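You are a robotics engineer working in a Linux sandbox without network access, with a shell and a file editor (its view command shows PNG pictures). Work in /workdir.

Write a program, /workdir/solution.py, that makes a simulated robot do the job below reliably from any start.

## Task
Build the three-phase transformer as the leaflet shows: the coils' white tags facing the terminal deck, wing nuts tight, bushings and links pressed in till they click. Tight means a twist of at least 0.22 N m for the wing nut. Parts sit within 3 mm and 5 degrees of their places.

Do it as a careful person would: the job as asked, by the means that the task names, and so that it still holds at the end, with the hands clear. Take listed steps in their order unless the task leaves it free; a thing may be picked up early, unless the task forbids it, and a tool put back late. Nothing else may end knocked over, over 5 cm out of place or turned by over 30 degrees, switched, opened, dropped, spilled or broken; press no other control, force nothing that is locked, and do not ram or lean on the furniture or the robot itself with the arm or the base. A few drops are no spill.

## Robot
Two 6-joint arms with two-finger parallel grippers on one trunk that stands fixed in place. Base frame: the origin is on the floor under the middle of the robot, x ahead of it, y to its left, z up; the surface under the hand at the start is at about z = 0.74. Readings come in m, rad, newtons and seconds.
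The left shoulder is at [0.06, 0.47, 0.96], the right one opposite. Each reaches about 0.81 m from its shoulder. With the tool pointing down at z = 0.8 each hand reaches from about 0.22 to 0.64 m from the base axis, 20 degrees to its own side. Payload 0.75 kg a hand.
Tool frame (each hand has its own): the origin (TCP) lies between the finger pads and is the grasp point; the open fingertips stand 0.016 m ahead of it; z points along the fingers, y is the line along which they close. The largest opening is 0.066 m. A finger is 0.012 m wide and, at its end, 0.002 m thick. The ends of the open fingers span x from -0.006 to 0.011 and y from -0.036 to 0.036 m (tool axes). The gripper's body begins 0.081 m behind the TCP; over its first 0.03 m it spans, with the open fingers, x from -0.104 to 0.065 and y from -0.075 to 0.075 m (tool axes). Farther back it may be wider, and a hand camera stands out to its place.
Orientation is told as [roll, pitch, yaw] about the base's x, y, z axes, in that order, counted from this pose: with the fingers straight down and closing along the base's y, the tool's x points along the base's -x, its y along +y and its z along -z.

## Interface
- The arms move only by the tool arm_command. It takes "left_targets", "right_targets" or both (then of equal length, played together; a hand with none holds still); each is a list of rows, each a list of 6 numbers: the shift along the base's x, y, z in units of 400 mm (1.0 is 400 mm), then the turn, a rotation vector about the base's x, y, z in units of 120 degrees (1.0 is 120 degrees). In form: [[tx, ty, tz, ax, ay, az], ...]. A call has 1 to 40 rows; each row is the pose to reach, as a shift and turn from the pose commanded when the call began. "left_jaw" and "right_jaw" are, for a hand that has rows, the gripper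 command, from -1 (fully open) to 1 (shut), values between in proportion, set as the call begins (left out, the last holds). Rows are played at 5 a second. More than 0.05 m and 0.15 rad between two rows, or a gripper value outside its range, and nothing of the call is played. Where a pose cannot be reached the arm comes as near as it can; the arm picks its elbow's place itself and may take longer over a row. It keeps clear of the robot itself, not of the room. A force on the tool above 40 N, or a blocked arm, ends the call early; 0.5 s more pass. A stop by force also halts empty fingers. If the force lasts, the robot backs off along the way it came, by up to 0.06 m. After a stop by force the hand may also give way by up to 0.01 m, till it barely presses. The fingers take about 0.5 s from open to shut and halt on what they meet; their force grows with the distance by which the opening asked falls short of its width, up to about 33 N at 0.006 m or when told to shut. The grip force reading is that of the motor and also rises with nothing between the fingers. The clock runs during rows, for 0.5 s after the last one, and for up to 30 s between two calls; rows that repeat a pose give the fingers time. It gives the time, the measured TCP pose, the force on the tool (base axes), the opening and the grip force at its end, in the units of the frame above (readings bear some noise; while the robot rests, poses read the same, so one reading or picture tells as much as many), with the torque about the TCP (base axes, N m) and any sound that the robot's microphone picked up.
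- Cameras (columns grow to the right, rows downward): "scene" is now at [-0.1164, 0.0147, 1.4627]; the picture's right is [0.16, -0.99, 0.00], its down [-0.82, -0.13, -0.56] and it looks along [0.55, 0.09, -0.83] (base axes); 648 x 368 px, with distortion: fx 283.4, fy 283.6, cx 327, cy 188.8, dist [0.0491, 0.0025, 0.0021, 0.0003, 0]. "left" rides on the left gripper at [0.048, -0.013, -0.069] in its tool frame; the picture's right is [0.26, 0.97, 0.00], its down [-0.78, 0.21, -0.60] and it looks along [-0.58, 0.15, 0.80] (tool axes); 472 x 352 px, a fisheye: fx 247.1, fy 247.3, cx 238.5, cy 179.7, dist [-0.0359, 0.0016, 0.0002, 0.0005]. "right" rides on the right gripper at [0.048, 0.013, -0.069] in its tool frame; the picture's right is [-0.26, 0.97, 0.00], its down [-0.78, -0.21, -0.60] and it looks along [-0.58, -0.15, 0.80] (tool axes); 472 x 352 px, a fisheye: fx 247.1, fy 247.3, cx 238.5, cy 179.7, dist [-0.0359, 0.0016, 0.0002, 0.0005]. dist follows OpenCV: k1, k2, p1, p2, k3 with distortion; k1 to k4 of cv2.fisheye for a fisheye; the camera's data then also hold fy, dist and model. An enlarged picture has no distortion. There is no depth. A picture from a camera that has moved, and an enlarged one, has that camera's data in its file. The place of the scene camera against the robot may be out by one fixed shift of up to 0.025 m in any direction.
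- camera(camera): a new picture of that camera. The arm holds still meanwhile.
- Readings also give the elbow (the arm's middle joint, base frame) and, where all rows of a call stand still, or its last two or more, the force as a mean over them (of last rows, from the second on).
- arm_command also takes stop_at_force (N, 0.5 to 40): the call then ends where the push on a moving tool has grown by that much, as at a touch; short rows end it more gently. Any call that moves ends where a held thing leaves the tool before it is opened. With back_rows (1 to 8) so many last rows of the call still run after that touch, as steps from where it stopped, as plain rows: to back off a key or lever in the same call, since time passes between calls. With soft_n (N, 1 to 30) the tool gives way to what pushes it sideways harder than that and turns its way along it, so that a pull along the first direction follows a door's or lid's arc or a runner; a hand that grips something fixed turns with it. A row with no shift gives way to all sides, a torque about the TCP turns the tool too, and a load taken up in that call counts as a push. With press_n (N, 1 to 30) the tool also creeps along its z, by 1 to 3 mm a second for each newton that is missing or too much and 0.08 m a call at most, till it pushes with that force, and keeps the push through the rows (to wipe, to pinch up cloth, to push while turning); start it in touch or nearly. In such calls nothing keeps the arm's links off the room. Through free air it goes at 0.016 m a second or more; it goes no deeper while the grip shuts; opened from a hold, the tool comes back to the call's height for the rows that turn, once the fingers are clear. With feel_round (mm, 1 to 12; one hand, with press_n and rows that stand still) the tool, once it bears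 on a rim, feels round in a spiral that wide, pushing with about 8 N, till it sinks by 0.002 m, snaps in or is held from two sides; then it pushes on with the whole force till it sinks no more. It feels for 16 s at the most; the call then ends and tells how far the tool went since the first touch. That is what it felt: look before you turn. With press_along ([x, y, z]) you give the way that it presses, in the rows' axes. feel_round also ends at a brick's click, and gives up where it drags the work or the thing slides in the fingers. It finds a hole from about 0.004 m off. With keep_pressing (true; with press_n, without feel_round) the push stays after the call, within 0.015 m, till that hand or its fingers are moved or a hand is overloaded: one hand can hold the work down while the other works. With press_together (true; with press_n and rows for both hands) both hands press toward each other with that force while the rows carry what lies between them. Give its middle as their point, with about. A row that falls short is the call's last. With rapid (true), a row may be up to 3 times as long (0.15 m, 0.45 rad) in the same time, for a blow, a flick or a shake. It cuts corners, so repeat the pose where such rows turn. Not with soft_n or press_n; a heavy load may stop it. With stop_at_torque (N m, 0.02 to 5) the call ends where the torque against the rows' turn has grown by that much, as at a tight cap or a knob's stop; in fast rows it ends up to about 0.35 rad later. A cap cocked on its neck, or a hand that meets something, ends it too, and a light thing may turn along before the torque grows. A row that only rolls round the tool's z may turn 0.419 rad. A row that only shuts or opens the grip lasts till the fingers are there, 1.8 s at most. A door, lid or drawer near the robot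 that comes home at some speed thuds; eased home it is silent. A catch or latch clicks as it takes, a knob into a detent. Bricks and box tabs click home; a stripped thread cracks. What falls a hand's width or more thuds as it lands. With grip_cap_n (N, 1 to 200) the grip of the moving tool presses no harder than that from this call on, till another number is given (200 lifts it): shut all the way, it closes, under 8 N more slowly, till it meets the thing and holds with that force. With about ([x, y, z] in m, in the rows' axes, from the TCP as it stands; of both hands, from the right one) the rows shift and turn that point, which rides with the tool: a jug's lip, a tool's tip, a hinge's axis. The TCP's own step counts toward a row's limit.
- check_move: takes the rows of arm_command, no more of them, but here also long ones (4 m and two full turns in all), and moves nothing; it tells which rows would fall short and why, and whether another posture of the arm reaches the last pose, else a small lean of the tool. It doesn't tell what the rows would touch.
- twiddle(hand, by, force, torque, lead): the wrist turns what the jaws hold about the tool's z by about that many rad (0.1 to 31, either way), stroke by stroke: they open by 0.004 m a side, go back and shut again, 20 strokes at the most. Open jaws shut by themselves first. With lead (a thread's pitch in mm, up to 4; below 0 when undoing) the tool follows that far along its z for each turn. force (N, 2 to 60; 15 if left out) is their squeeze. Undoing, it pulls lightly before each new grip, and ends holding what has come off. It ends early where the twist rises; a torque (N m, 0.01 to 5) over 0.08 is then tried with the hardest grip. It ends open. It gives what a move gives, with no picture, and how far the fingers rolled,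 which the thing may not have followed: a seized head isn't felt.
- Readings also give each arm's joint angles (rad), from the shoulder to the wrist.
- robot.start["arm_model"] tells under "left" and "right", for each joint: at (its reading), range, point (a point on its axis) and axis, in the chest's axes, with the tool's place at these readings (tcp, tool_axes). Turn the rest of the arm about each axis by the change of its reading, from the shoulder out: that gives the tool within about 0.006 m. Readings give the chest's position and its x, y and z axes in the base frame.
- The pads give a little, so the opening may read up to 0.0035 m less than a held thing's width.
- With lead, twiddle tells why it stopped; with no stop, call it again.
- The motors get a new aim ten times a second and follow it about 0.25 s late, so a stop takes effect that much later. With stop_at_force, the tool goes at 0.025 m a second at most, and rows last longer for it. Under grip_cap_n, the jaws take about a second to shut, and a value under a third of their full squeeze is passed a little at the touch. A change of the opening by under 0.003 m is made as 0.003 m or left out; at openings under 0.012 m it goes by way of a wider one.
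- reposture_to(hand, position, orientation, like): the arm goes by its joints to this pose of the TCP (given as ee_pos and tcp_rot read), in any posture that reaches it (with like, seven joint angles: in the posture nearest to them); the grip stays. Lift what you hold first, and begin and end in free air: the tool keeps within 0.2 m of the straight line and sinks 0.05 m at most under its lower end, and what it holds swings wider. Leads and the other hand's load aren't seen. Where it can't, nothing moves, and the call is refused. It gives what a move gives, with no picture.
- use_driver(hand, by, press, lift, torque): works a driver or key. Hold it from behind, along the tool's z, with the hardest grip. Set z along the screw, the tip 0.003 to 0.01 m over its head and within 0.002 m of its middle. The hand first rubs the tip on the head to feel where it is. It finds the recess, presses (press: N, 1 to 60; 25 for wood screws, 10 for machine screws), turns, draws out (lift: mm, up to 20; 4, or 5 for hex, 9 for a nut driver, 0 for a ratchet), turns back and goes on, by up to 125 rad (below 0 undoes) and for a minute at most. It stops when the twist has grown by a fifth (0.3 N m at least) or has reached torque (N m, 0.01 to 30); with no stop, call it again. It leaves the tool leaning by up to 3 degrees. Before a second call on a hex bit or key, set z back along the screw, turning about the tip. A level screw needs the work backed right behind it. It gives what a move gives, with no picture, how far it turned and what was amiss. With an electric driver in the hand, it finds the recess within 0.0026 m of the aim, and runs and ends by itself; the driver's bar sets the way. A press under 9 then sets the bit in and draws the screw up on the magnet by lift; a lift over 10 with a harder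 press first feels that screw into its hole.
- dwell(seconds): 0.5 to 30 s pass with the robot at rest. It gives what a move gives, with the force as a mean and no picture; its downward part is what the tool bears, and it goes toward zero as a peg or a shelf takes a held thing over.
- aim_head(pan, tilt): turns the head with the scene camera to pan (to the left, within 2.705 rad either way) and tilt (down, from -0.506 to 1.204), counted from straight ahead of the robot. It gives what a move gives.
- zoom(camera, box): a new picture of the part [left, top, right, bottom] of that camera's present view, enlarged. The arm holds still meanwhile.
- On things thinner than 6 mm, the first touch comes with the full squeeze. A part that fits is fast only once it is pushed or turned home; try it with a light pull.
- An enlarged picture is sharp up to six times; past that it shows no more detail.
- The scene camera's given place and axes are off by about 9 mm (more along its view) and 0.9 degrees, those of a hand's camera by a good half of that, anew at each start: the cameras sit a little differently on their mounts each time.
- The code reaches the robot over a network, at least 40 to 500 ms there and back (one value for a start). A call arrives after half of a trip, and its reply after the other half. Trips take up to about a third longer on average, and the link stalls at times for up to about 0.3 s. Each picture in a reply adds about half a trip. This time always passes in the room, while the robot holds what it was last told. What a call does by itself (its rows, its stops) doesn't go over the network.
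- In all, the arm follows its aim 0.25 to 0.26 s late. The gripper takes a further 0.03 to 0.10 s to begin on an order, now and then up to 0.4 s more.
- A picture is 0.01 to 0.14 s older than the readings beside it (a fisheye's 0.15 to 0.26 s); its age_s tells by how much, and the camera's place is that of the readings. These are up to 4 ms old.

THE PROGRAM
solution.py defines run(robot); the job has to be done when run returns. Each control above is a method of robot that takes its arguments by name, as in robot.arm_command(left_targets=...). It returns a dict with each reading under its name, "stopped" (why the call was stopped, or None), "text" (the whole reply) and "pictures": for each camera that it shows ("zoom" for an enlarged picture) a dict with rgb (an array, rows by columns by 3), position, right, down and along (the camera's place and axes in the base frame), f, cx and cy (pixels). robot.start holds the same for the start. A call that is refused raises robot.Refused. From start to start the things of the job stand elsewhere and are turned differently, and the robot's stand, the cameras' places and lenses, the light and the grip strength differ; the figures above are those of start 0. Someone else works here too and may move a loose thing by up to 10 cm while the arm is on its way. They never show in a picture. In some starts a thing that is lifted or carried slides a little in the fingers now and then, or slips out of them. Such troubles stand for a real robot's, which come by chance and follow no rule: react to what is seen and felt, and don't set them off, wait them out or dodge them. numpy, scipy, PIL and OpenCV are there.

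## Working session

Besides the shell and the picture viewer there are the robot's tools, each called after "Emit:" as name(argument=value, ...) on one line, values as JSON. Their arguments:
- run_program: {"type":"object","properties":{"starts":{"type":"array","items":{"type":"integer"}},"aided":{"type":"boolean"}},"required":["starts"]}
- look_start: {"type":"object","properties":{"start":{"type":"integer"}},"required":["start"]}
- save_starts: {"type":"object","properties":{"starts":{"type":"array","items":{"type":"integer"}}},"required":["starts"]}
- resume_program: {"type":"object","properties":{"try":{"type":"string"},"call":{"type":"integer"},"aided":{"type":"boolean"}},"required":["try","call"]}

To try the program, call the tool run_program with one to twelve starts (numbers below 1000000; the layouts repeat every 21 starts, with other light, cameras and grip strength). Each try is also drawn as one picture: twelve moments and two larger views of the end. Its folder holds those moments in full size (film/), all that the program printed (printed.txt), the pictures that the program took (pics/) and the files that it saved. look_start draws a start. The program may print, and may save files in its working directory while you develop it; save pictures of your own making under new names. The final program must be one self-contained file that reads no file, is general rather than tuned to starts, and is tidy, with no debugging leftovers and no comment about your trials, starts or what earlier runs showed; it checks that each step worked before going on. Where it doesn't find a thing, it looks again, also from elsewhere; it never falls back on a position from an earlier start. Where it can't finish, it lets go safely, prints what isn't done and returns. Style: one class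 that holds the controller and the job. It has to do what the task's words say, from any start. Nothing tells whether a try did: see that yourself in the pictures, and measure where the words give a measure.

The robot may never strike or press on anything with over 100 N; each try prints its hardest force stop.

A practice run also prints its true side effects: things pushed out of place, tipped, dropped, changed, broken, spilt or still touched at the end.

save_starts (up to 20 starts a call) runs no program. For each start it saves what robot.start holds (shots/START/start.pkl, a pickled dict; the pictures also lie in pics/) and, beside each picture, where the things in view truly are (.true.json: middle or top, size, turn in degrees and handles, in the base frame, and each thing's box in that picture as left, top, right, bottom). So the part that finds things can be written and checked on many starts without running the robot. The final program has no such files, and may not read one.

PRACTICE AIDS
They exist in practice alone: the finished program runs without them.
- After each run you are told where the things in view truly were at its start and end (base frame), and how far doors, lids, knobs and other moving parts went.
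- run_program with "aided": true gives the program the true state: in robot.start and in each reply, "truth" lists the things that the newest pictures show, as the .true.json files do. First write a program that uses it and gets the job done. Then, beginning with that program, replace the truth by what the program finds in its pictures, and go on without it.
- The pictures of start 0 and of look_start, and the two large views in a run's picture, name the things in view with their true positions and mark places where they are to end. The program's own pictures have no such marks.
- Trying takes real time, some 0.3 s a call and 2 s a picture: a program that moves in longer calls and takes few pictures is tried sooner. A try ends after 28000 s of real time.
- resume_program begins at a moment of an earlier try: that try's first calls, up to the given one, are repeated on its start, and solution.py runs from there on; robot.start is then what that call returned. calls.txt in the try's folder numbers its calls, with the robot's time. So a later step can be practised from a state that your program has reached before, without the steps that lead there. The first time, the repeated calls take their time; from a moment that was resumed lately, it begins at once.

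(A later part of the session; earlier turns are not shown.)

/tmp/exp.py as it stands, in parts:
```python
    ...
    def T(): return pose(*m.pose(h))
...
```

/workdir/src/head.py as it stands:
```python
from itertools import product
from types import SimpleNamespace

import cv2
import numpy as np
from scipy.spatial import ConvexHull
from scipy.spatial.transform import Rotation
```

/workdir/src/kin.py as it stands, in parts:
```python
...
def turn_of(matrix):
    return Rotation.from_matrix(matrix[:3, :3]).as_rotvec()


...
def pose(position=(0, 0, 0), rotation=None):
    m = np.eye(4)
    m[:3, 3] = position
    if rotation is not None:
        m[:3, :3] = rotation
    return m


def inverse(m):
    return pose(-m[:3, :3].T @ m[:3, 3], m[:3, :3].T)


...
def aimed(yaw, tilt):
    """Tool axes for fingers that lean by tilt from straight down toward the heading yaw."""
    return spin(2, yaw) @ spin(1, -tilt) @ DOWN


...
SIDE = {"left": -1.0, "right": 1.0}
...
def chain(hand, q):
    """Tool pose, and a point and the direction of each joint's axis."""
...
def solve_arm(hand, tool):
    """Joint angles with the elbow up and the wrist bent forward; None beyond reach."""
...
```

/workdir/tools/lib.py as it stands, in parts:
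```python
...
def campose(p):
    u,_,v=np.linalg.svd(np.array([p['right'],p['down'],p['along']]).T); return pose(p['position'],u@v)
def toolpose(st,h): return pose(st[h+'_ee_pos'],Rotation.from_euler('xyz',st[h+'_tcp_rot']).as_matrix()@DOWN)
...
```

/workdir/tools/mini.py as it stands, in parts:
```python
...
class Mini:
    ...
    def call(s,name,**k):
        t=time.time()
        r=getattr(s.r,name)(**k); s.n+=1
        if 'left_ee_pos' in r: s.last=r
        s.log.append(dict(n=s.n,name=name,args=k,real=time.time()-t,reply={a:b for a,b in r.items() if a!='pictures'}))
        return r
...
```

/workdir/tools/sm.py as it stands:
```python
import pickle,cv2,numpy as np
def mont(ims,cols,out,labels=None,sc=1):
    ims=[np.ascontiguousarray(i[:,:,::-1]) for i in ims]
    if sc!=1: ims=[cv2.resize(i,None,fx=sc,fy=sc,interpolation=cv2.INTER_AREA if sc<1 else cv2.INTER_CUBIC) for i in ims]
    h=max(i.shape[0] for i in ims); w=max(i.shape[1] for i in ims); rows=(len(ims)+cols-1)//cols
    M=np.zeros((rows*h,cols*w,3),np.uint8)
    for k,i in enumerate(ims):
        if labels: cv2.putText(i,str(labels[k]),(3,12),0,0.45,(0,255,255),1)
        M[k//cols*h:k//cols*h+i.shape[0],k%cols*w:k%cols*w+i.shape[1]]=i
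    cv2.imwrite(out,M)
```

Emit:
run_program(starts=[0])

```text
start 0: the program ran to its end; ended at 403 s after 197 calls; force stops 5, the hardest at 49 N; side effects: none; picture: runs/007_start0/film.png
truly, at the start (base frame, m): end ring middle [0.421, 0.236, 0.745], turned 22.0 degrees; inner coil middle [0.503, 0.188, 0.772], turned 63.0 degrees; yellow outer coil middle [0.601, 0.123, 0.768], turned -165.0 degrees; end ring middle [0.351, 0.111, 0.745], turned 70.0 degrees; inner coil middle [0.625, 0.268, 0.772], turned 170.0 degrees; green outer coil middle [0.544, 0.402, 0.768], turned -27.0 degrees; end ring middle [0.505, 0.278, 0.745], turned -84.0 degrees; inner coil middle [0.452, 0.415, 0.772], turned -179.0 degrees; red outer coil middle [0.641, -0.012, 0.768], turned 44.0 degrees; top yoke middle [0.526, -0.48, 0.75], turned 83.0 degrees; plug-in bushing middle [0.629, -0.204, 0.753], turned -85.0 degrees; plug-in bushing middle [0.537, -0.317, 0.753], turned 82.0 degrees; plug-in bushing middle [0.37, -0.125, 0.753], turned 18.0 degrees; wing nut middle [0.623, -0.274, 0.748], turned -82.0 degrees; star link middle [0.598, -0.411, 0.747], turned -17.0 degrees; wing nut middle [0.362, -0.442, 0.748], turned -126.0 degrees
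truly, at the end (base frame, m): end ring middle [0.421, 0.236, 0.745], turned 22.0 degrees; inner coil middle [0.503, 0.188, 0.772], turned 63.0 degrees; yellow outer coil middle [0.601, 0.123, 0.768], turned -165.0 degrees; end ring middle [0.351, 0.111, 0.745], turned 70.0 degrees; inner coil middle [0.625, 0.268, 0.772], turned 170.0 degrees; green outer coil middle [0.544, 0.402, 0.768], turned -27.0 degrees; end ring middle [0.505, 0.278, 0.745], turned -84.0 degrees; inner coil middle [0.452, 0.415, 0.772], turned -179.0 degrees; red outer coil middle [0.641, -0.012, 0.768], turned 44.0 degrees; plug-in bushing middle [0.629, -0.204, 0.753], turned -85.0 degrees; plug-in bushing middle [0.37, -0.125, 0.753], turned 18.0 degrees; wing nut middle [0.623, -0.274, 0.748], turned -82.0 degrees; star link middle [0.598, -0.411, 0.747], turned -17.0 degrees; wing nut middle [0.362, -0.442, 0.748], turned -126.0 degrees; star link middle [0.403, -0.218, 0.747], turned -32.0 degrees; leaflet middle [0.794, -0.08, 0.873], turned -90.0 degrees
```

```bash
cd /workdir && cat > tools/fr4.py <<'E'
from lib import *
rec=pickle.load(open('/workdir/runs/007_start0/rec.pkl','rb')); h='right'
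qp=None
for o in rec:
    r=o['r']; q=solve_arm(h,toolpose(r,h)); qc=solve_arm(h,o['C']); qr=np.delete(r[h+'_joint angles'],2)
    if qp is None: qp=q; pp=np.array(r[h+'_ee_pos']); qrp=qr
    p=np.array(r[h+'_ee_pos'])
    if o['tag'] in('go','away','back','dwell'): print(o['tag'],r['time'],((qr-qrp)*1000).round(0),((qc-qr)*1000).round(0),((p-pp)*1000).round(1),r[h+'_ft_force'])
    elif o['tag'] in('pulse','stair'): print(o['tag'][0],o['j'],o['a'],((qr-qrp)*1000).round(0)[o['j']],((q-qp)*1000).round(1)[o['j']],((qc-qr)*1000).round(0)[o['j']],end=' | ')
    else: print('\n'*(o['tag']=='xx'),o['tag'],((qc-qr)*1000).round(0),((o['C'][:3,3]-p)*1000).round(1),p,r[h+'_ft_force'],r[h+'_torque'],r['stopped'])
    qp=q;pp=p;qrp=qr
E
cd tools && python fr4.py
```

```text
go 3.0 [0. 0. 0. 0. 0. 0.] [  5.   9.  -5. -51.  -7.  50.] [0. 0. 0.] [0.5, 0.8, 1.6]
away 4.5 [-51. -19. -41. -37. -46. -65.] [  6. -22. -14. -64. -11.  65.] [ 33.5 -13.   33.4] [1.4, 1.0, -2.2]
back 6.0 [49. 21. 42. 25. 34. 72.] [  7.   7.  -6. -39.   5.  43.] [-31.2  12.4 -32.7] [0.5, 0.7, 1.5]
dwell 7.3 [0. 0. 2. 0. 0. 0.] [  7.   7.  -8. -39.   5.  43.] [-0.1 -0.1 -0.5] [0.4, -0.6, 1.1]
dwell 9.0 [0. 0. 0. 0. 0. 0.] [  7.   7.  -8. -39.   5.  43.] [-0.2 -0.3 -0.2] [-0.2, 0.1, 1.3]
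dwell 11.7 [0. 0. 2. 0. 0. 0.] [  7.   7. -10. -39.   5.  43.] [-0.4 -0.2 -1. ] [0.7, 0.0, 0.8]
dwell 16.3 [0. 2. 2. 0. 1. 0.] [  7.   5. -12. -39.   4.  43.] [-0.5 -0.1 -1. ] [-0.5, -0.3, 0.3]
dwell 25.0 [0. 0. 0. 1. 2. 0.] [  7.   5. -12. -40.   2.  43.] [-0.7 -0.3 -1.6] [-1.7, -0.4, -0.3]
dwell 41.7 [2. 3. 0. 0. 2. 0.] [  5.   2. -12. -40.  -0.  43.] [-0.4 -0.1 -1.4] [0.4, 0.2, 0.0]
dwell 72.4 [0. 2. 0. 0. 1. 0.] [  5.   0. -12. -40.  -1.  43.] [-0.4  0.1 -0.9] [0.5, -0.3, 0.6]
away 74.0 [49. 40. 47. 44. 46. 52.] [  6.  10.  -9. -34.   3.  41.] [-38.    6.4 -44.6] [-0.1, -0.2, 1.2]
back 75.5 [-53. -21. -40. -24. -40. -66.] [  9. -19. -19. -60.  -7.  57.] [34.9 -8.8 30.4] [0.7, 0.2, -3.1]
dwell 76.6 [ 0.  0. -2.  0.  0.  0.] [  9. -19. -17. -60.  -7.  57.] [0.9 0.4 1.3] [0.3, 0.5, -2.1]
dwell 78.4 [ 0. -2. -2.  0.  0.  0.] [  9. -17. -15. -60.  -7.  57.] [0.2 0.5 0.9] [0.6, -0.2, -2.4]
dwell 81.1 [  0.  -1.   0. -14.   0.   8.] [  9. -16. -15. -46.  -7.  49.] [ 0.8 -0.6  1. ] [1.2, 0.7, -1.8]
dwell 85.8 [ 0. -2. -2. -2.  0.  0.] [  9. -14. -13. -44.  -7.  49.] [0.5 0.2 1.5] [1.6, 1.3, -1.5]
dwell 94.5 [ 2. -2. -1.  0. -2.  0.] [  7. -12. -12. -44.  -5.  49.] [0.5 0.4 2.2] [2.3, 1.6, -1.7]
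dwell 111.2 [ 0. -5.  0.  0.  0.  0.] [  7.  -7. -12. -44.  -5.  49.] [0.3 0.4 2.7] [1.5, 0.3, -0.3]
dwell 141.9 [ 0. -4. -2.  0.  0.  0.] [  7.  -3. -10. -44.  -5.  49.] [0.1 0.  2.3] [-0.5, 0.2, 1.1]
p 0 2 0.0 0.2 7.0 | p 0 2 0.0 -0.2 7.0 | p 0 -2 0.0 0.6 7.0 | p 0 -2 0.0 0.2 7.0 | p 0 4 3.0 3.7 4.0 | p 0 4 0.0 1.0 4.0 | p 0 -4 -3.0 -5.1 7.0 | p 0 -4 0.0 -0.2 7.0 | p 0 6 2.0 1.9 5.0 | p 0 6 1.0 2.0 4.0 | p 0 -6 -3.0 -2.4 7.0 | p 0 -6 0.0 -2.0 7.0 | p 1 8 0.0 0.1 -3.0 | p 1 8 0.0 0.0 -3.0 | p 1 -8 0.0 0.4 -3.0 | p 1 -8 0.0 -0.5 -3.0 | p 1 12 0.0 0.3 -3.0 | p 1 12 2.0 1.8 -5.0 | p 1 -12 0.0 -0.3 -5.0 | p 1 -12 0.0 -1.0 -5.0 | p 1 16 2.0 3.8 -7.0 | p 1 16 2.0 0.5 -9.0 | p 1 -16 -6.0 -5.8 -3.0 | p 1 -16 0.0 -0.5 -3.0 | p 1 20 6.0 6.3 -9.0 | p 1 20 1.0 2.0 -10.0 | p 1 -20 -10.0 -11.6 0.0 | p 1 -20 0.0 0.5 0.0 | p 1 24 12.0 12.1 -12.0 | p 1 24 2.0 2.3 -14.0 | p 1 -24 -16.0 -16.9 2.0 | p 1 -24 -2.0 -0.5 4.0 | p 2 4 1.0 2.0 -13.0 | p 2 4 0.0 -1.9 -13.0 | p 2 -4 -1.0 -0.2 -12.0 | p 2 -4 -2.0 -2.9 -10.0 | p 2 8 7.0 7.3 -17.0 | p 2 8 -4.0 -3.2 -13.0 | p 2 -8 -1.0 -2.6 -12.0 | p 2 -8 -4.0 -4.0 -8.0 | p 2 12 11.0 12.8 -19.0 | p 2 12 -4.0 -3.6 -15.0 | p 2 -12 -7.0 -9.5 -8.0 | p 2 -12 -3.0 -1.7 -5.0 | p 2 16 10.0 12.5 -15.0 | p 2 16 0.0 -1.1 -15.0 | p 2 -16 -10.0 -12.7 -5.0 | p 2 -16 3.0 5.5 -8.0 | p 3 3 5.0 5.2 -56.0 | p 3 3 0.0 -4.2 -56.0 | p 3 -3 0.0 0.0 -56.0 | p 3 -3 -9.0 -5.2 -47.0 | p 3 6 6.0 -0.8 -53.0 | p 3 6 0.0 -0.2 -53.0 | p 3 -6 -9.0 -5.9 -44.0 | p 3 -6 0.0 0.4 -44.0 | p 3 9 3.0 4.1 -47.0 | p 3 9 -1.0 -2.2 -46.0 | p 3 -9 -6.0 -5.8 -40.0 | p 3 -9 7.0 2.8 -47.0 | p 4 3 0.0 -0.7 4.0 | p 4 3 0.0 -0.4 4.0 | p 4 -3 2.0 2.5 2.0 | p 4 -3 0.0 0.0 2.0 | p 4 6 9.0 10.1 -7.0 | p 4 6 -11.0 -12.3 4.0 | p 4 -6 0.0 0.0 4.0 | p 4 -6 0.0 -0.4 4.0 | p 4 9 7.0 6.8 -3.0 | p 4 9 11.0 9.4 -14.0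 | p 4 -9 -16.0 -13.0 2.0 | p 4 -9 -3.0 -5.3 5.0 | p 5 3 21.0 18.4 35.0 | p 5 3 0.0 0.2 35.0 | p 5 -3 -3.0 -3.1 38.0 | p 5 -3 0.0 -0.0 38.0 | p 5 6 -9.0 -14.9 47.0 | p 5 6 0.0 0.3 47.0 | p 5 -6 -10.0 -2.3 57.0 | p 5 -6 -2.0 -3.6 59.0 | p 5 9 12.0 9.2 47.0 | p 5 9 -3.0 0.2 50.0 | p 5 -9 -6.0 -11.4 56.0 | p 5 -9 -7.0 -4.7 63.0 | s 1 5 0.0 -0.5 3.0 | s 1 10 0.0 0.4 8.0 | s 1 15 5.0 6.6 8.0 | s 1 20 3.0 2.9 10.0 | s 1 25 9.0 7.7 6.0 | s 1 30 2.0 2.9 9.0 | s 1 25 0.0 0.2 4.0 | s 1 20 0.0 -0.2 -1.0 | s 1 15 0.0 0.2 -6.0 | s 1 10 0.0 -0.6 -11.0 | s 1 5 0.0 -0.4 -16.0 | s 1 0 0.0 -0.0 -21.0 | s 1 -5 -4.0 -3.5 -22.0 | s 1 -10 -5.0 -4.6 -22.0 | s 1 -15 -5.0 -5.2 -22.0 | s 1 -20 -4.0 -4.6 -23.0 | s 1 -25 -5.0 -4.5 -23.0 | s 1 -30 -5.0 -5.7 -23.0 | s 1 -25 -2.0 -0.5 -16.0 | s 1 -20 0.0 -0.5 -11.0 | s 1 -15 0.0 -0.5 -6.0 | s 1 -10 0.0 -0.6 -1.0 | s 1 -5 0.0 0.8 4.0 | s 1 0 2.0 0.7 7.0 | s 2 4 3.0 3.6 -11.0 | s 2 8 2.0 1.1 -9.0 | s 2 12 3.0 4.0 -8.0 | s 2 16 4.0 2.9 -8.0 | s 2 20 3.0 3.6 -7.0 | s 2 24 6.0 5.8 -9.0 | s 2 20 0.0 -0.1 -13.0 | s 2 16 0.0 -0.7 -17.0 | s 2 12 -6.0 -4.8 -15.0 | s 2 8 0.0 -1.1 -19.0 | s 2 4 -8.0 -9.0 -15.0 | s 2 0 -4.0 -2.6 -15.0 | s 2 -4 -2.0 -1.7 -17.0 | s 2 -8 -3.0 -2.0 -18.0 | s 2 -12 -5.0 -7.0 -17.0 | s 2 -16 -9.0 -9.1 -12.0 | s 2 -20 0.0 1.6 -16.0 | s 2 -24 -4.0 -6.8 -16.0 | s 2 -20 0.0 -0.7 -12.0 | s 2 -16 4.0 6.4 -12.0 | s 2 -12 0.0 1.4 -8.0 | s 2 -8 3.0 2.2 -7.0 | s 2 -4 4.0 2.7 -7.0 | s 2 0 7.0 7.7 -10.0 | go 342.0 [ 269.  360. -173. -485.  -45.  683.] [  1.  13. -30. -16.  15.  19.] [ -62.9  106.3 -130.4] [-2.4, -3.3, 1.4]
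 down [  1.  15. -30. -24.   7.  29.] [5.2 5.5 1.8] [ 0.415 -0.015  0.793] [-1.9, -2.8, 1.5] [-0.1, 0.04, -0.07] None
 down [  1.  13. -30. -21.  10.  25.] [5.1 5.  1.8] [ 0.415 -0.015  0.788] [-1.7, -2.8, 2.4] [-0.11, 0.04, -0.04] None
 down [  1.  14. -29. -23.   8.  26.] [5.1 5.2 1.1] [ 0.415 -0.015  0.784] [-2.2, -2.8, 1.2] [-0.1, 0.04, -0.05] None
 down [  3.  11. -26. -24.   8.  29.] [4.9 5.1 2.8] [ 0.415 -0.015  0.777] [-1.8, -3.7, 2.4] [-0.07, 0.08, -0.04] None
 down [  3.  10. -25. -22.  10.  28.] [4.2 5.  2.4] [ 0.416 -0.015  0.773] [-1.2, -2.5, 1.4] [-0.07, 0.04, -0.05] None
 down [  3.  12. -27. -21.   9.  26.] [4.5 5.  1.8] [ 0.415 -0.015  0.768] [-1.0, -2.1, 1.2] [-0.09, 0.06, -0.07] None
 down [  3.  11. -25. -22.   6.  24.] [4.2 5.  2. ] [ 0.416 -0.015  0.763] [-3.0, -3.0, 3.7] [-0.11, 0.11, -0.06] None
 down [  1.  20. -27. -21.   2.  28.] [ 3.9  4.4 -2.9] [ 0.416 -0.014  0.763] [-7.4, -9.1, 12.7] [-0.24, 0.15, -0.12] None
 down [  1.  29. -27. -18.   1.  26.] [ 3.1  3.5 -7.6] [ 0.417 -0.013  0.763] [-11.0, -13.0, 18.4] [-0.34, 0.22, -0.11] None
 down [ -0.  39. -30. -15.  -4.  24.] [  2.8   2.7 -12.4] [ 0.417 -0.013  0.762] [-15.2, -18.3, 26.4] [-0.45, 0.33, -0.07] None
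 down [  1.  50. -32. -20.  -9.  28.] [  1.2   2.9 -18. ] [ 0.419 -0.013  0.763] [0.1, 1.0, 0.7] [-0.02, 0.02, -0.05] stopped in row 2 (right hand): the force on the tool passed its limit at 41 N (the readings are from after the stop); the commanded pose is now the measured one
 down [  1.  60. -35. -17.  -8.  27.] [  0.5   1.8 -23. ] [ 0.419 -0.012  0.763] [0.3, -1.3, 1.5] [-0.09, 0.04, -0.11] None
 down [ -0.  70. -38. -18. -12.  29.] [  0.4   1.3 -27.6] [ 0.42  -0.011  0.763] [-5.6, -6.5, 9.5] [-0.22, 0.13, -0.08] None
 down [ -2.  81. -42. -19. -19.  31.] [  0.3   0.8 -32.4] [ 0.42  -0.011  0.762] [-11.3, -14.8, 20.1] [-0.33, 0.26, -0.06] None
 down [ -4.  92. -44. -13. -19.  28.] [  0.1  -0.2 -37.1] [ 0.42  -0.01   0.762] [-14.3, -18.1, 24.6] [-0.46, 0.3, -0.07] None
 down [ -6. 102. -48. -13. -22.  26.] [ -0.1  -1.6 -42.2] [ 0.42  -0.008  0.762] [-1.9, -1.4, 3.0] [-0.01, 0.02, -0.02] stopped in row 2 (right hand): the force on the tool passed its limit at 42 N (the readings are from after the stop); the commanded pose is now the measured one
 down [ -6. 114. -52. -11. -24.  26.] [ -0.9  -2.1 -48.2] [ 0.421 -0.008  0.763] [-0.5, -1.0, 2.1] [-0.09, 0.01, -0.07] None
 down [ -7. 124. -57. -12. -29.  25.] [ -1.1  -2.6 -52.1] [ 0.421 -0.007  0.762] [-5.6, -6.7, 9.9] [-0.19, 0.1, -0.08] None
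 down [ -7. 134. -60. -10. -30.  26.] [ -1.4  -3.4 -56.6] [ 0.421 -0.007  0.762] [-12.5, -14.3, 19.5] [-0.34, 0.22, -0.08] None
 down [ -9. 143. -65.  -1. -31.  16.] [ -1.3  -4.7 -61.7] [ 0.421 -0.005  0.762] [-14.6, -17.3, 25.5] [-0.42, 0.28, -0.09] None
 down [-11. 155. -70.  -5. -34.  21.] [ -1.6  -5.9 -67. ] [ 0.422 -0.004  0.762] [0.5, -0.5, 0.8] [-0.04, 0.03, -0.06] stopped in row 2 (right hand): the force on the tool passed its limit at 40 N (the readings are from after the stop); the commanded pose is now the measured one
 down [-11. 168. -75.  -5. -36.  21.] [ -2.4  -6.4 -72.1] [ 0.422 -0.004  0.762] [-2.0, -1.9, 2.1] [-0.11, -0.02, -0.09] None
 up [-11. 155. -68.  -3. -32.  18.] [ -2.2  -6.4 -66.9] [ 0.422 -0.004  0.762] [0.9, 0.8, 1.1] [0.07, -0.04, 0.05] None
 up [ -9. 143. -62.   1. -29.  16.] [ -1.9  -6.  -62.1] [ 0.422 -0.004  0.762] [2.7, 3.1, -1.8] [0.1, -0.06, 0.07] None
 up [ -9. 132. -59. -10. -34.  26.] [ -1.2  -4.2 -57.2] [ 0.421 -0.006  0.762] [2.1, 3.3, -3.0] [0.1, -0.01, 0.07] None
 up [ -9. 129. -55.  -9. -36.  23.] [ -0.9  -3.9 -55.4] [ 0.421 -0.006  0.765] [1.6, 3.5, -4.0] [0.11, -0.06, 0.05] None
 up [ -9. 128. -52. -11. -35.  28.] [ -0.6  -3.8 -55.7] [ 0.421 -0.006  0.771] [1.6, 3.5, -3.1] [0.09, -0.08, 0.07] None
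 up [ -9. 125. -50. -16. -39.  33.] [ -0.4  -3.3 -54.3] [ 0.42  -0.007  0.774] [1.6, 1.3, -3.0] [0.06, -0.02, 0.09] None
 up [ -9. 125. -46. -13. -40.  30.] [ -0.7  -3.6 -54.5] [ 0.421 -0.006  0.779] [2.4, 2.9, -3.1] [0.1, -0.03, 0.09] None
 up [ -9. 122. -42. -12. -43.  30.] [ -0.8  -4.  -54.9] [ 0.421 -0.006  0.785] [1.4, 3.0, -3.7] [0.09, -0.04, 0.08] None
 up [ -9. 123. -38. -16. -45.  33.] [ -0.9  -3.9 -55.1] [ 0.421 -0.006  0.79 ] [1.8, 3.0, -3.5] [0.1, -0.02, 0.07] None
 up [-11. 121. -35. -15. -46.  32.] [ -0.9  -3.9 -55.1] [ 0.421 -0.006  0.795] [2.1, 2.6, -2.8] [0.08, -0.03, 0.07] None
go 379.2 [   0. -112.  -21.  189.  126. -202.] [-11.  99.   3.  -9. -70.  31.] [-0.3 -0.4 56.9] [0.9, -0.4, -3.3]
 stopforce [-11. 156. -37. -26. -52.  44.] [ -4.2  -8.2 -74.6] [ 0.424 -0.002  0.805] [-0.1, 0.5, 1.8] [-0.09, 0.05, -0.07] None
dwell 385.6 [0. 2. 1. 0. 0. 0.] [-11. 154. -38. -26. -52.  44.] [-0.1 -0.3 -1. ] [1.0, 0.2, 1.5]
 zero [-11. 154. -38. -26. -52.  44.] [ -4.   -7.8 -73.3] [ 0.424 -0.002  0.803] [-0.5, 0.3, 1.6] [-0.07, 0.05, -0.08] None
 lift [-11. 113. -21. -14. -52.  33.] [ -0.8  -4.2 -54.1] [ 0.421 -0.006  0.814] [3.0, 2.0, -3.0] [0.07, -0.03, 0.03] None
 again [-11. 153. -33. -22. -55.  41.] [ -4.   -7.5 -74. ] [ 0.424 -0.003  0.814] [0.4, 0.4, 1.8] [-0.11, 0.03, -0.07] None
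 press [ -4.  16. 108. -64. -80.  84.] [-19.3 -22.4 -38.9] [0.439 0.012 0.779] [-6.9, -7.6, 8.9] [-0.05, 0.02, -0.07] stopped in row 10 (right hand): the force on the tool passed its limit at 49 N (the readings are from after the stop); the commanded pose is now the measured one
dwell 395.1 [ 0. -2.  1.  0.  0.  2.] [ -4.  18. 107. -64. -80.  82.] [-0.1 -0.2  0.1] [-2.5, -3.5, 4.2]
 zero [ -4.  18. 107. -64. -80.  82.] [-19.2 -22.2 -39. ] [0.439 0.012 0.779] [-1.7, -2.9, 2.7] [-0.13, 0.06, -0.13] None
 press [ -9.  16. 105. -10. -74.  25.] [-19.  -23.2 -38.9] [0.439 0.013 0.779] [-6.7, -6.1, 7.9] [0.01, 0.01, -0.01] stopped in row 5 (right hand): the force on the tool passed its limit at 45 N (the readings are from after the stop); the commanded pose is now the measured one
dwell 400.6 [0. 0. 2. 0. 2. 0.] [ -9.  16. 103. -10. -76.  25.] [-0.1 -0.1  0.1] [-3.2, -3.3, 2.7]
 zero [ -9.  16. 103. -10. -76.  25.] [-18.9 -23.1 -39. ] [0.439 0.013 0.779] [-2.8, -2.9, 2.5] [-0.05, 0.04, -0.04] None
 lift [ -9. -14. 118.   9. -75.   7.] [-17.6 -21.4 -25.8] [0.438 0.011 0.796] [1.6, 2.9, -2.8] [0.04, -0.02, 0.02] None
```

```bash
cd /workdir
cat > tools/zm.py <<'E'
from lib import *
S=pickle.load(open('/workdir/runs/006_start0/shots.pkl','rb')); s0=pickle.load(open('/workdir/shots/0/start.pkl','rb'))
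print({k:v for k,v in s0['pictures']['left'].items() if k!='rgb'}); print({k:v for k,v in s0['pictures']['scene'].items() if k!='rgb'})
print({k:v for k,v in S[2]['pic'].items() if k!='rgb'}); print({k:v for k,v in S[5]['pic'].items() if k!='rgb'});print({k:v for k,v in S[1]['pic'].items() if k!='rgb'})
for h in SIDE:
    P=s0['pictures'][h]; M=inverse(toolpose(s0,h))@campose(P); print(h); print(np.array2string(M,precision=5))
    for tag,box in(('fing',[118,70,358,290]),('base',[68,30,408,330])):
        R=np.array([np.r_[(inverse(M)@inverse(toolpose(s['state'],h))@campose(s['pic']))[:3,3]*1000,turn_of(inverse(M)@inverse(toolpose(s['state'],h))@campose(s['pic']))*1000] for s in S if s['tag']==tag and s['cam']==h])
        print(tag,np.median(R,0),R.std(0))
S=pickle.load(open('/workdir/runs/005_start0/shots.pkl','rb')); L=None
print(S[30].keys(),[(i,s['tag'],s.get('box')) for i,s in enumerate(S)][26:40])
L=pickle.load(open('/workdir/runs/006_start0/log.pkl','rb'))
print([(l['name'],list(l['reply'])[:6],l['reply']['text'][:200]) for l in L if l['name'] in('camera','zoom')][:3])
for st in range(10):
    s=pickle.load(open(f'/workdir/shots/{st}/start.pkl','rb')); print(st,s['chest position'],np.array(s['chest axes']).ravel()[[1,2,5]],[round(s['pictures'][c]['f'],1) for c in s['pictures']],(inverse(toolpose(s,'left'))@campose(s['pictures']['left']))[:3,2:].T.ravel().round(4),min(t['foot_top_z'][0] for t in [v for v in json.load(open(f'/workdir/shots/{st}/pics/000_scene.true.json')).values() if isinstance(v,list)][0] if t['name']=='end ring'))
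E
cd tools && python zm.py
```

```text
{'position': array([0.228, 0.071, 1.135]), 'right': array([-0.25 ,  0.968,  0.015]), 'down': array([0.781, 0.193, 0.594]), 'along': array([ 0.572,  0.16 , -0.805]), 'f': 247.1, 'cx': 238.5, 'cy': 179.7, 'fy': 247.3, 'dist': array([-0.036,  0.002,  0.   ,  0.001]), 'model': 'fisheye', 'age_s': 0.201}
{'position': array([-0.116,  0.015,  1.463]), 'right': array([ 0.159, -0.987,  0.   ]), 'down': array([-0.821, -0.132, -0.556]), 'along': array([ 0.549,  0.088, -0.831]), 'f': 283.4, 'cx': 327.0, 'cy': 188.8, 'fy': 283.6, 'dist': array([0.049, 0.003, 0.002, 0.   , 0.   ]), 'model': 'radial', 'age_s': 0.044}
{'position': array([0.253, 0.439, 1.155]), 'right': array([-0.259,  0.966, -0.013]), 'down': array([0.778, 0.217, 0.589]), 'along': array([ 0.572,  0.142, -0.808]), 'f': 404.4, 'cx': 237.0, 'cy': 235.0, 'age_s': 0.226}
{'position': array([ 0.295, -0.04 ,  0.928]), 'right': array([ 0.076,  0.996, -0.036]), 'down': array([0.372, 0.005, 0.928]), 'along': array([ 0.925, -0.084, -0.37 ]), 'f': 226.7, 'cx': 237.0, 'cy': 235.1, 'age_s': 0.205}
{'position': array([-0.108,  0.   ,  1.47 ]), 'right': array([ 0.002, -1.   ,  0.   ]), 'down': array([-0.783, -0.001, -0.622]), 'along': array([ 0.622,  0.001, -0.783]), 'f': 1057.8, 'cx': 331.4, 'cy': 330.3, 'age_s': 0.033}
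left
[[ 0.25687 -0.77465 -0.57787  0.04854]
 [ 0.96645  0.20547  0.15415 -0.0131 ]
 [-0.00067 -0.59808  0.80144 -0.07013]
 [ 0.       0.       0.       1.     ]]
fing [-0.14   0.338  0.207  0.349 -0.102 -0.179] [0.    0.    0.    0.019 0.021 0.019]
base [-0.504  0.642  0.672  1.04  -0.004  0.904] [0.258 0.334 0.302 0.941 1.257 1.085]
right
[[-0.25495 -0.77542 -0.57769  0.04876]
 [ 0.96695 -0.20479 -0.15186  0.01191]
 [-0.00055 -0.59731  0.80201 -0.06868]
 [ 0.       0.       0.       1.     ]]
fing [ 0.188  0.116  0.014 -0.463 -0.173  0.758] [0.013 0.039 0.029 0.114 0.078 0.066]
base [ 0.783 -0.085 -0.383 -0.091 -0.064  0.639] [0.793 0.5   1.376 1.612 1.176 1.505]
dict_keys(['tag', 'cam', 'pic', 'state']) [(26, 'fingz', None), (27, 'plug-in bushing_full', None), (28, 'plug-in bushing', None), (29, 'plug-in bushing_full', None), (30, 'plug-in bushing', None), (31, 'plug-in bushing_full', None), (32, 'plug-in bushing', None), (33, 'wing nut_full', None), (34, 'wing nut', None), (35, 'wing nut_full', None), (36, 'wing nut', None), (37, 'wing nut_full', None), (38, 'wing nut', None), (39, 'wing nut_full', None)]
[('camera', ['stopped', 'text', 'taken'], 'taken'), ('zoom', ['stopped', 'text', '3.73 times; it has an f, cx and cy of its own'], '3.73 times; it has an f, cx and cy of its own'), ('zoom', ['stopped', 'text', '1.64 times; it has an f, cx and cy of its own'], '1.64 times; it has an f, cx and cy of its own')]
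0 [0.0001, -0.0001, 0.96] [-0.  0.  0.] [283.4, 247.1, 247.1] [-0.578  0.154  0.801  0.049 -0.013 -0.07 ] 0.74
1 [0.0, 0.0, 0.9602] [-0.  0.  0.] [244.4, 247.1, 247.1] [-0.576  0.152  0.803  0.047 -0.012 -0.07 ] 0.74
2 [-0.0, -0.0001, 0.9601] [-0.  0.  0.] [304.2, 247.1, 247.1] [-0.576  0.153  0.803  0.048 -0.012 -0.07 ] 0.74
3 [-0.0001, -0.0, 0.9599] [0. 0. 0.] [259.3, 247.1, 247.1] [-0.576  0.153  0.803  0.049 -0.013 -0.07 ] 0.74
4 [-0.0001, -0.0002, 0.96] [0. 0. 0.] [249.3, 247.1, 247.1] [-0.577  0.15   0.803  0.048 -0.012 -0.07 ] 0.74
5 [0.0, 0.0001, 0.9599] [0. 0. 0.] [229.8, 247.1, 247.1] [-0.577  0.154  0.802  0.048 -0.013 -0.07 ] 0.74
6 [-0.0001, 0.0, 0.96] [0. 0. 0.] [240.6, 247.1, 247.1] [-0.575  0.153  0.804  0.048 -0.013 -0.07 ] 0.74
7 [-0.0002, -0.0001, 0.96] [-0.  0.  0.] [229.6, 247.1, 247.1] [-0.578  0.153  0.802  0.048 -0.012 -0.07 ] 0.74
8 [-0.0001, 0.0, 0.9599] [0. 0. 0.] [273.3, 247.1, 247.1] [-0.577  0.153  0.802  0.047 -0.012 -0.07 ] 0.74
9 [-0.0001, -0.0001, 0.96] [-0.  0.  0.] [309.6, 247.1, 247.1] [-0.576  0.151  0.804  0.047 -0.013 -0.07 ] 0.74
```

```bash
cd /workdir && cat tools/err1.py tools/fit5.py; cat > /tmp/exp.py <<'E'
def run(robot):
    m=Mini(robot); shots=[]
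    def shot(tag,cam,box=None):
        r=m.call('camera',camera=cam) if box is None else m.call('zoom',camera=cam,box=[float(b) for b in box])
        shots.append(dict(tag=tag,cam=cam,box=box,pic=r['pictures'][cam if box is None else 'zoom']))
    rows={}
    for h in SIDE:
        T0=pose(*m.pose(h)); q0=solve_arm(h,T0); q1=solve_arm(h,pose((0.22,-SIDE[h]*0.55,1.12),aimed(0,0)))
        rows[h+'_targets']=[list((a[:3,3]-T0[:3,3])/0.4)+list(turn_of(a[:3,:3]@T0[:3,:3].T)/np.radians(120)) for a in [chain(h,q0+(q1-q0)*i/20)[0] for i in range(1,21)]]
    m.call('arm_command',**rows)
    m.call('aim_head',pan=0,tilt=0.9); shot('full','scene'); p=shots[0]['pic']
    R=np.array([p['right'],p['down'],p['along']])
    for x in(0.36,0.64):
        for y in(0.48,0.16,-0.16,-0.48):
            c=np.array(list(product((x-0.18,x+0.18),(y-0.2,y+0.2),(0.74,0.80))))
            u=cv2.projectPoints((c-p['position'])@R.T,np.zeros(3),np.zeros(3),np.array([[p['f'],0,p['cx']],[0,p['fy'],p['cy']],[0,0,1]]),np.array(p['dist']))[0][:,0]
            shot('tile','scene',np.clip(np.r_[u.min(0),u.max(0)],0,[648,368,648,368]))
    for h in SIDE: shot('fing',h,[118,70,358,290])
    pickle.dump(shots,open('shots.pkl','wb'))
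E
cat src/head.py src/kin.py tools/mini.py /tmp/exp.py > solution.py
```

```text
from lib import *
out={}
for run,B0 in(('006_start0',(0.578,-0.068)),('006_start6',(0.574,0.039))):
    S=pickle.load(open(f'runs/{run}/shots.pkl','rb'))
    for h in SIDE:
        F=[s for s in S if s['cam']==h and s['tag']=='fing']; G=autogain(F[1]['pic']['rgb'])
        C=inverse(toolpose(F[1]['state'],h))@campose(F[1]['pic'])
        Cs=np.array([(inverse(toolpose(s['state'],h))@campose(s['pic']))[:3,3] for s in S if s['cam']==h]); 
        W=[]
        for s in F:
            v=make_view(s['pic'],C,G); b=shape(*finger_pieces(s['state'][h+'_width'])); w,_=slide(v,b,np.eye(4),0.012)
            r=refine([v],b,w,np.eye(4),belief(5,0.5),(),(14,10,6,4,3,3)); W.append(r.where); print(run,h,'fingers',r.where[:3,3]*1000,np.degrees(turn_of(r.where)),round(r.score,2))
        print('  camera spread',Cs.std(0)*1000)
        C=inverse(W[1])@C; fing=[(shape(*finger_pieces(0.066)),np.eye(4),0.001)]; rec=[]; guess=None
        for s in S:
            if s['cam']!=h or s['tag']=='fing': continue
            T=toolpose(s['state'],h); v=make_view(s['pic'],C,G); w0=inverse(T)@pose((*B0,0.74)); best=None
            starts=[w0]+([guess@w0] if guess is not None else [])
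            for w in starts:
                w,_=slide(v,BASE,w,0.03,fing); w,_=slide(v,BASE,w,0.008,fing); r=refine([v],BASE,w,w,belief(20,4),fing,(12,10,8,6,4,3,3))
                if best is None or r.score>best.score: best=r
            if best.score>0.5: guess=best.where@inverse(w0)
            rec.append(dict(tag=s['tag'],T=T,q=np.delete(s['state'][h+'_joint angles'],2),base=best.where,score=best.score,info=best.information,force=s['state'][h+'_ft_force'],view=v if s['tag']=='base' else None,pic=campose(s['pic'])))
        print('  scores',np.round([r['score'] for r in rec[:37]],2)); out[run,h]=rec
pickle.dump(out,open('/tmp/err.pkl','wb'))
from lib import *
S=pickle.load(open('runs/005_start0/shots.pkl','rb'))
ims=[]
for i in (0,2,4,5):
    s=S[i]; v=make_view(s['pic'],campose(s['pic']),np.ones(3)); T=toolpose(s['state'],'right'); w=s['state']['right_width']
    g=shape(*finger_pieces(w),box((-20,26),(-40,40),(-111,-81),'dark',seen=False),box((-14,14),(-75,75),(-111,-81),'dark',seen=False))
    T0,_=slide(v,g,T,0.02); T=refine([v],g,T0,T0,belief(6,2),(),(10,8,6,4,3)).where
    im=cv2.resize(s['pic']['rgb'],None,fx=1.15,fy=1.15)
    for so in gripper_shape('right',w).solids:
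        u=(project(v,apply(T,so))[0]*1.15).astype(np.int32); cv2.polylines(im,[cv2.convexHull(u)],True,(0,255,0),1)
    ims.append(im)
mont(ims,2,'v/a.png')
for s in range(10):
    p=pickle.load(open(f'shots/{s}/start.pkl','rb'))['pictures']['scene']; p=dict(p)
    K=np.array([[p['f'],0,p['cx']],[0,p['fy'],p['cy']],[0,0,1]]); K2=K.copy(); K2[:2]*=2; K2[1,1]=K2[0,0]
    p.update(rgb=cv2.remap(p['rgb'],*cv2.initUndistortRectifyMap(K,p['dist'],None,K2,(1296,736),cv2.CV_32FC1),cv2.INTER_CUBIC),f=K2[0,0],cx=K2[0,2],cy=K2[1,2])
    v=make_view(p,campose(p),autogain(p['rgb'][250:450,450:850])); c=[]
    for x,y,a in product((0.5,0.56,0.62),np.arange(-0.2,0.21,0.07),(-.25,0,.25)):
        w,sc=slide(v,BASE,pose((x,y,.74),spin(2,a)),0.04); c.append((sc,w))
    c.sort(key=lambda t:-t[0]); rs=[]
    for sc,w in c[:6]:
        e=v.where[:3,3]; w[:3,3]=e+(w[:3,3]-e)*(0.74-e[2])/(w[2,3]-e[2]); rs.append(refine([v],BASE,w,w,belief((30,30,1),(.5,.5,15)),(),(6,5,4,3,3)))
    r=max(rs,key=lambda r:r.score); print(s,r.where[:3,3],np.degrees(turn_of(r.where))[2].round(1),round(r.score,2))
```

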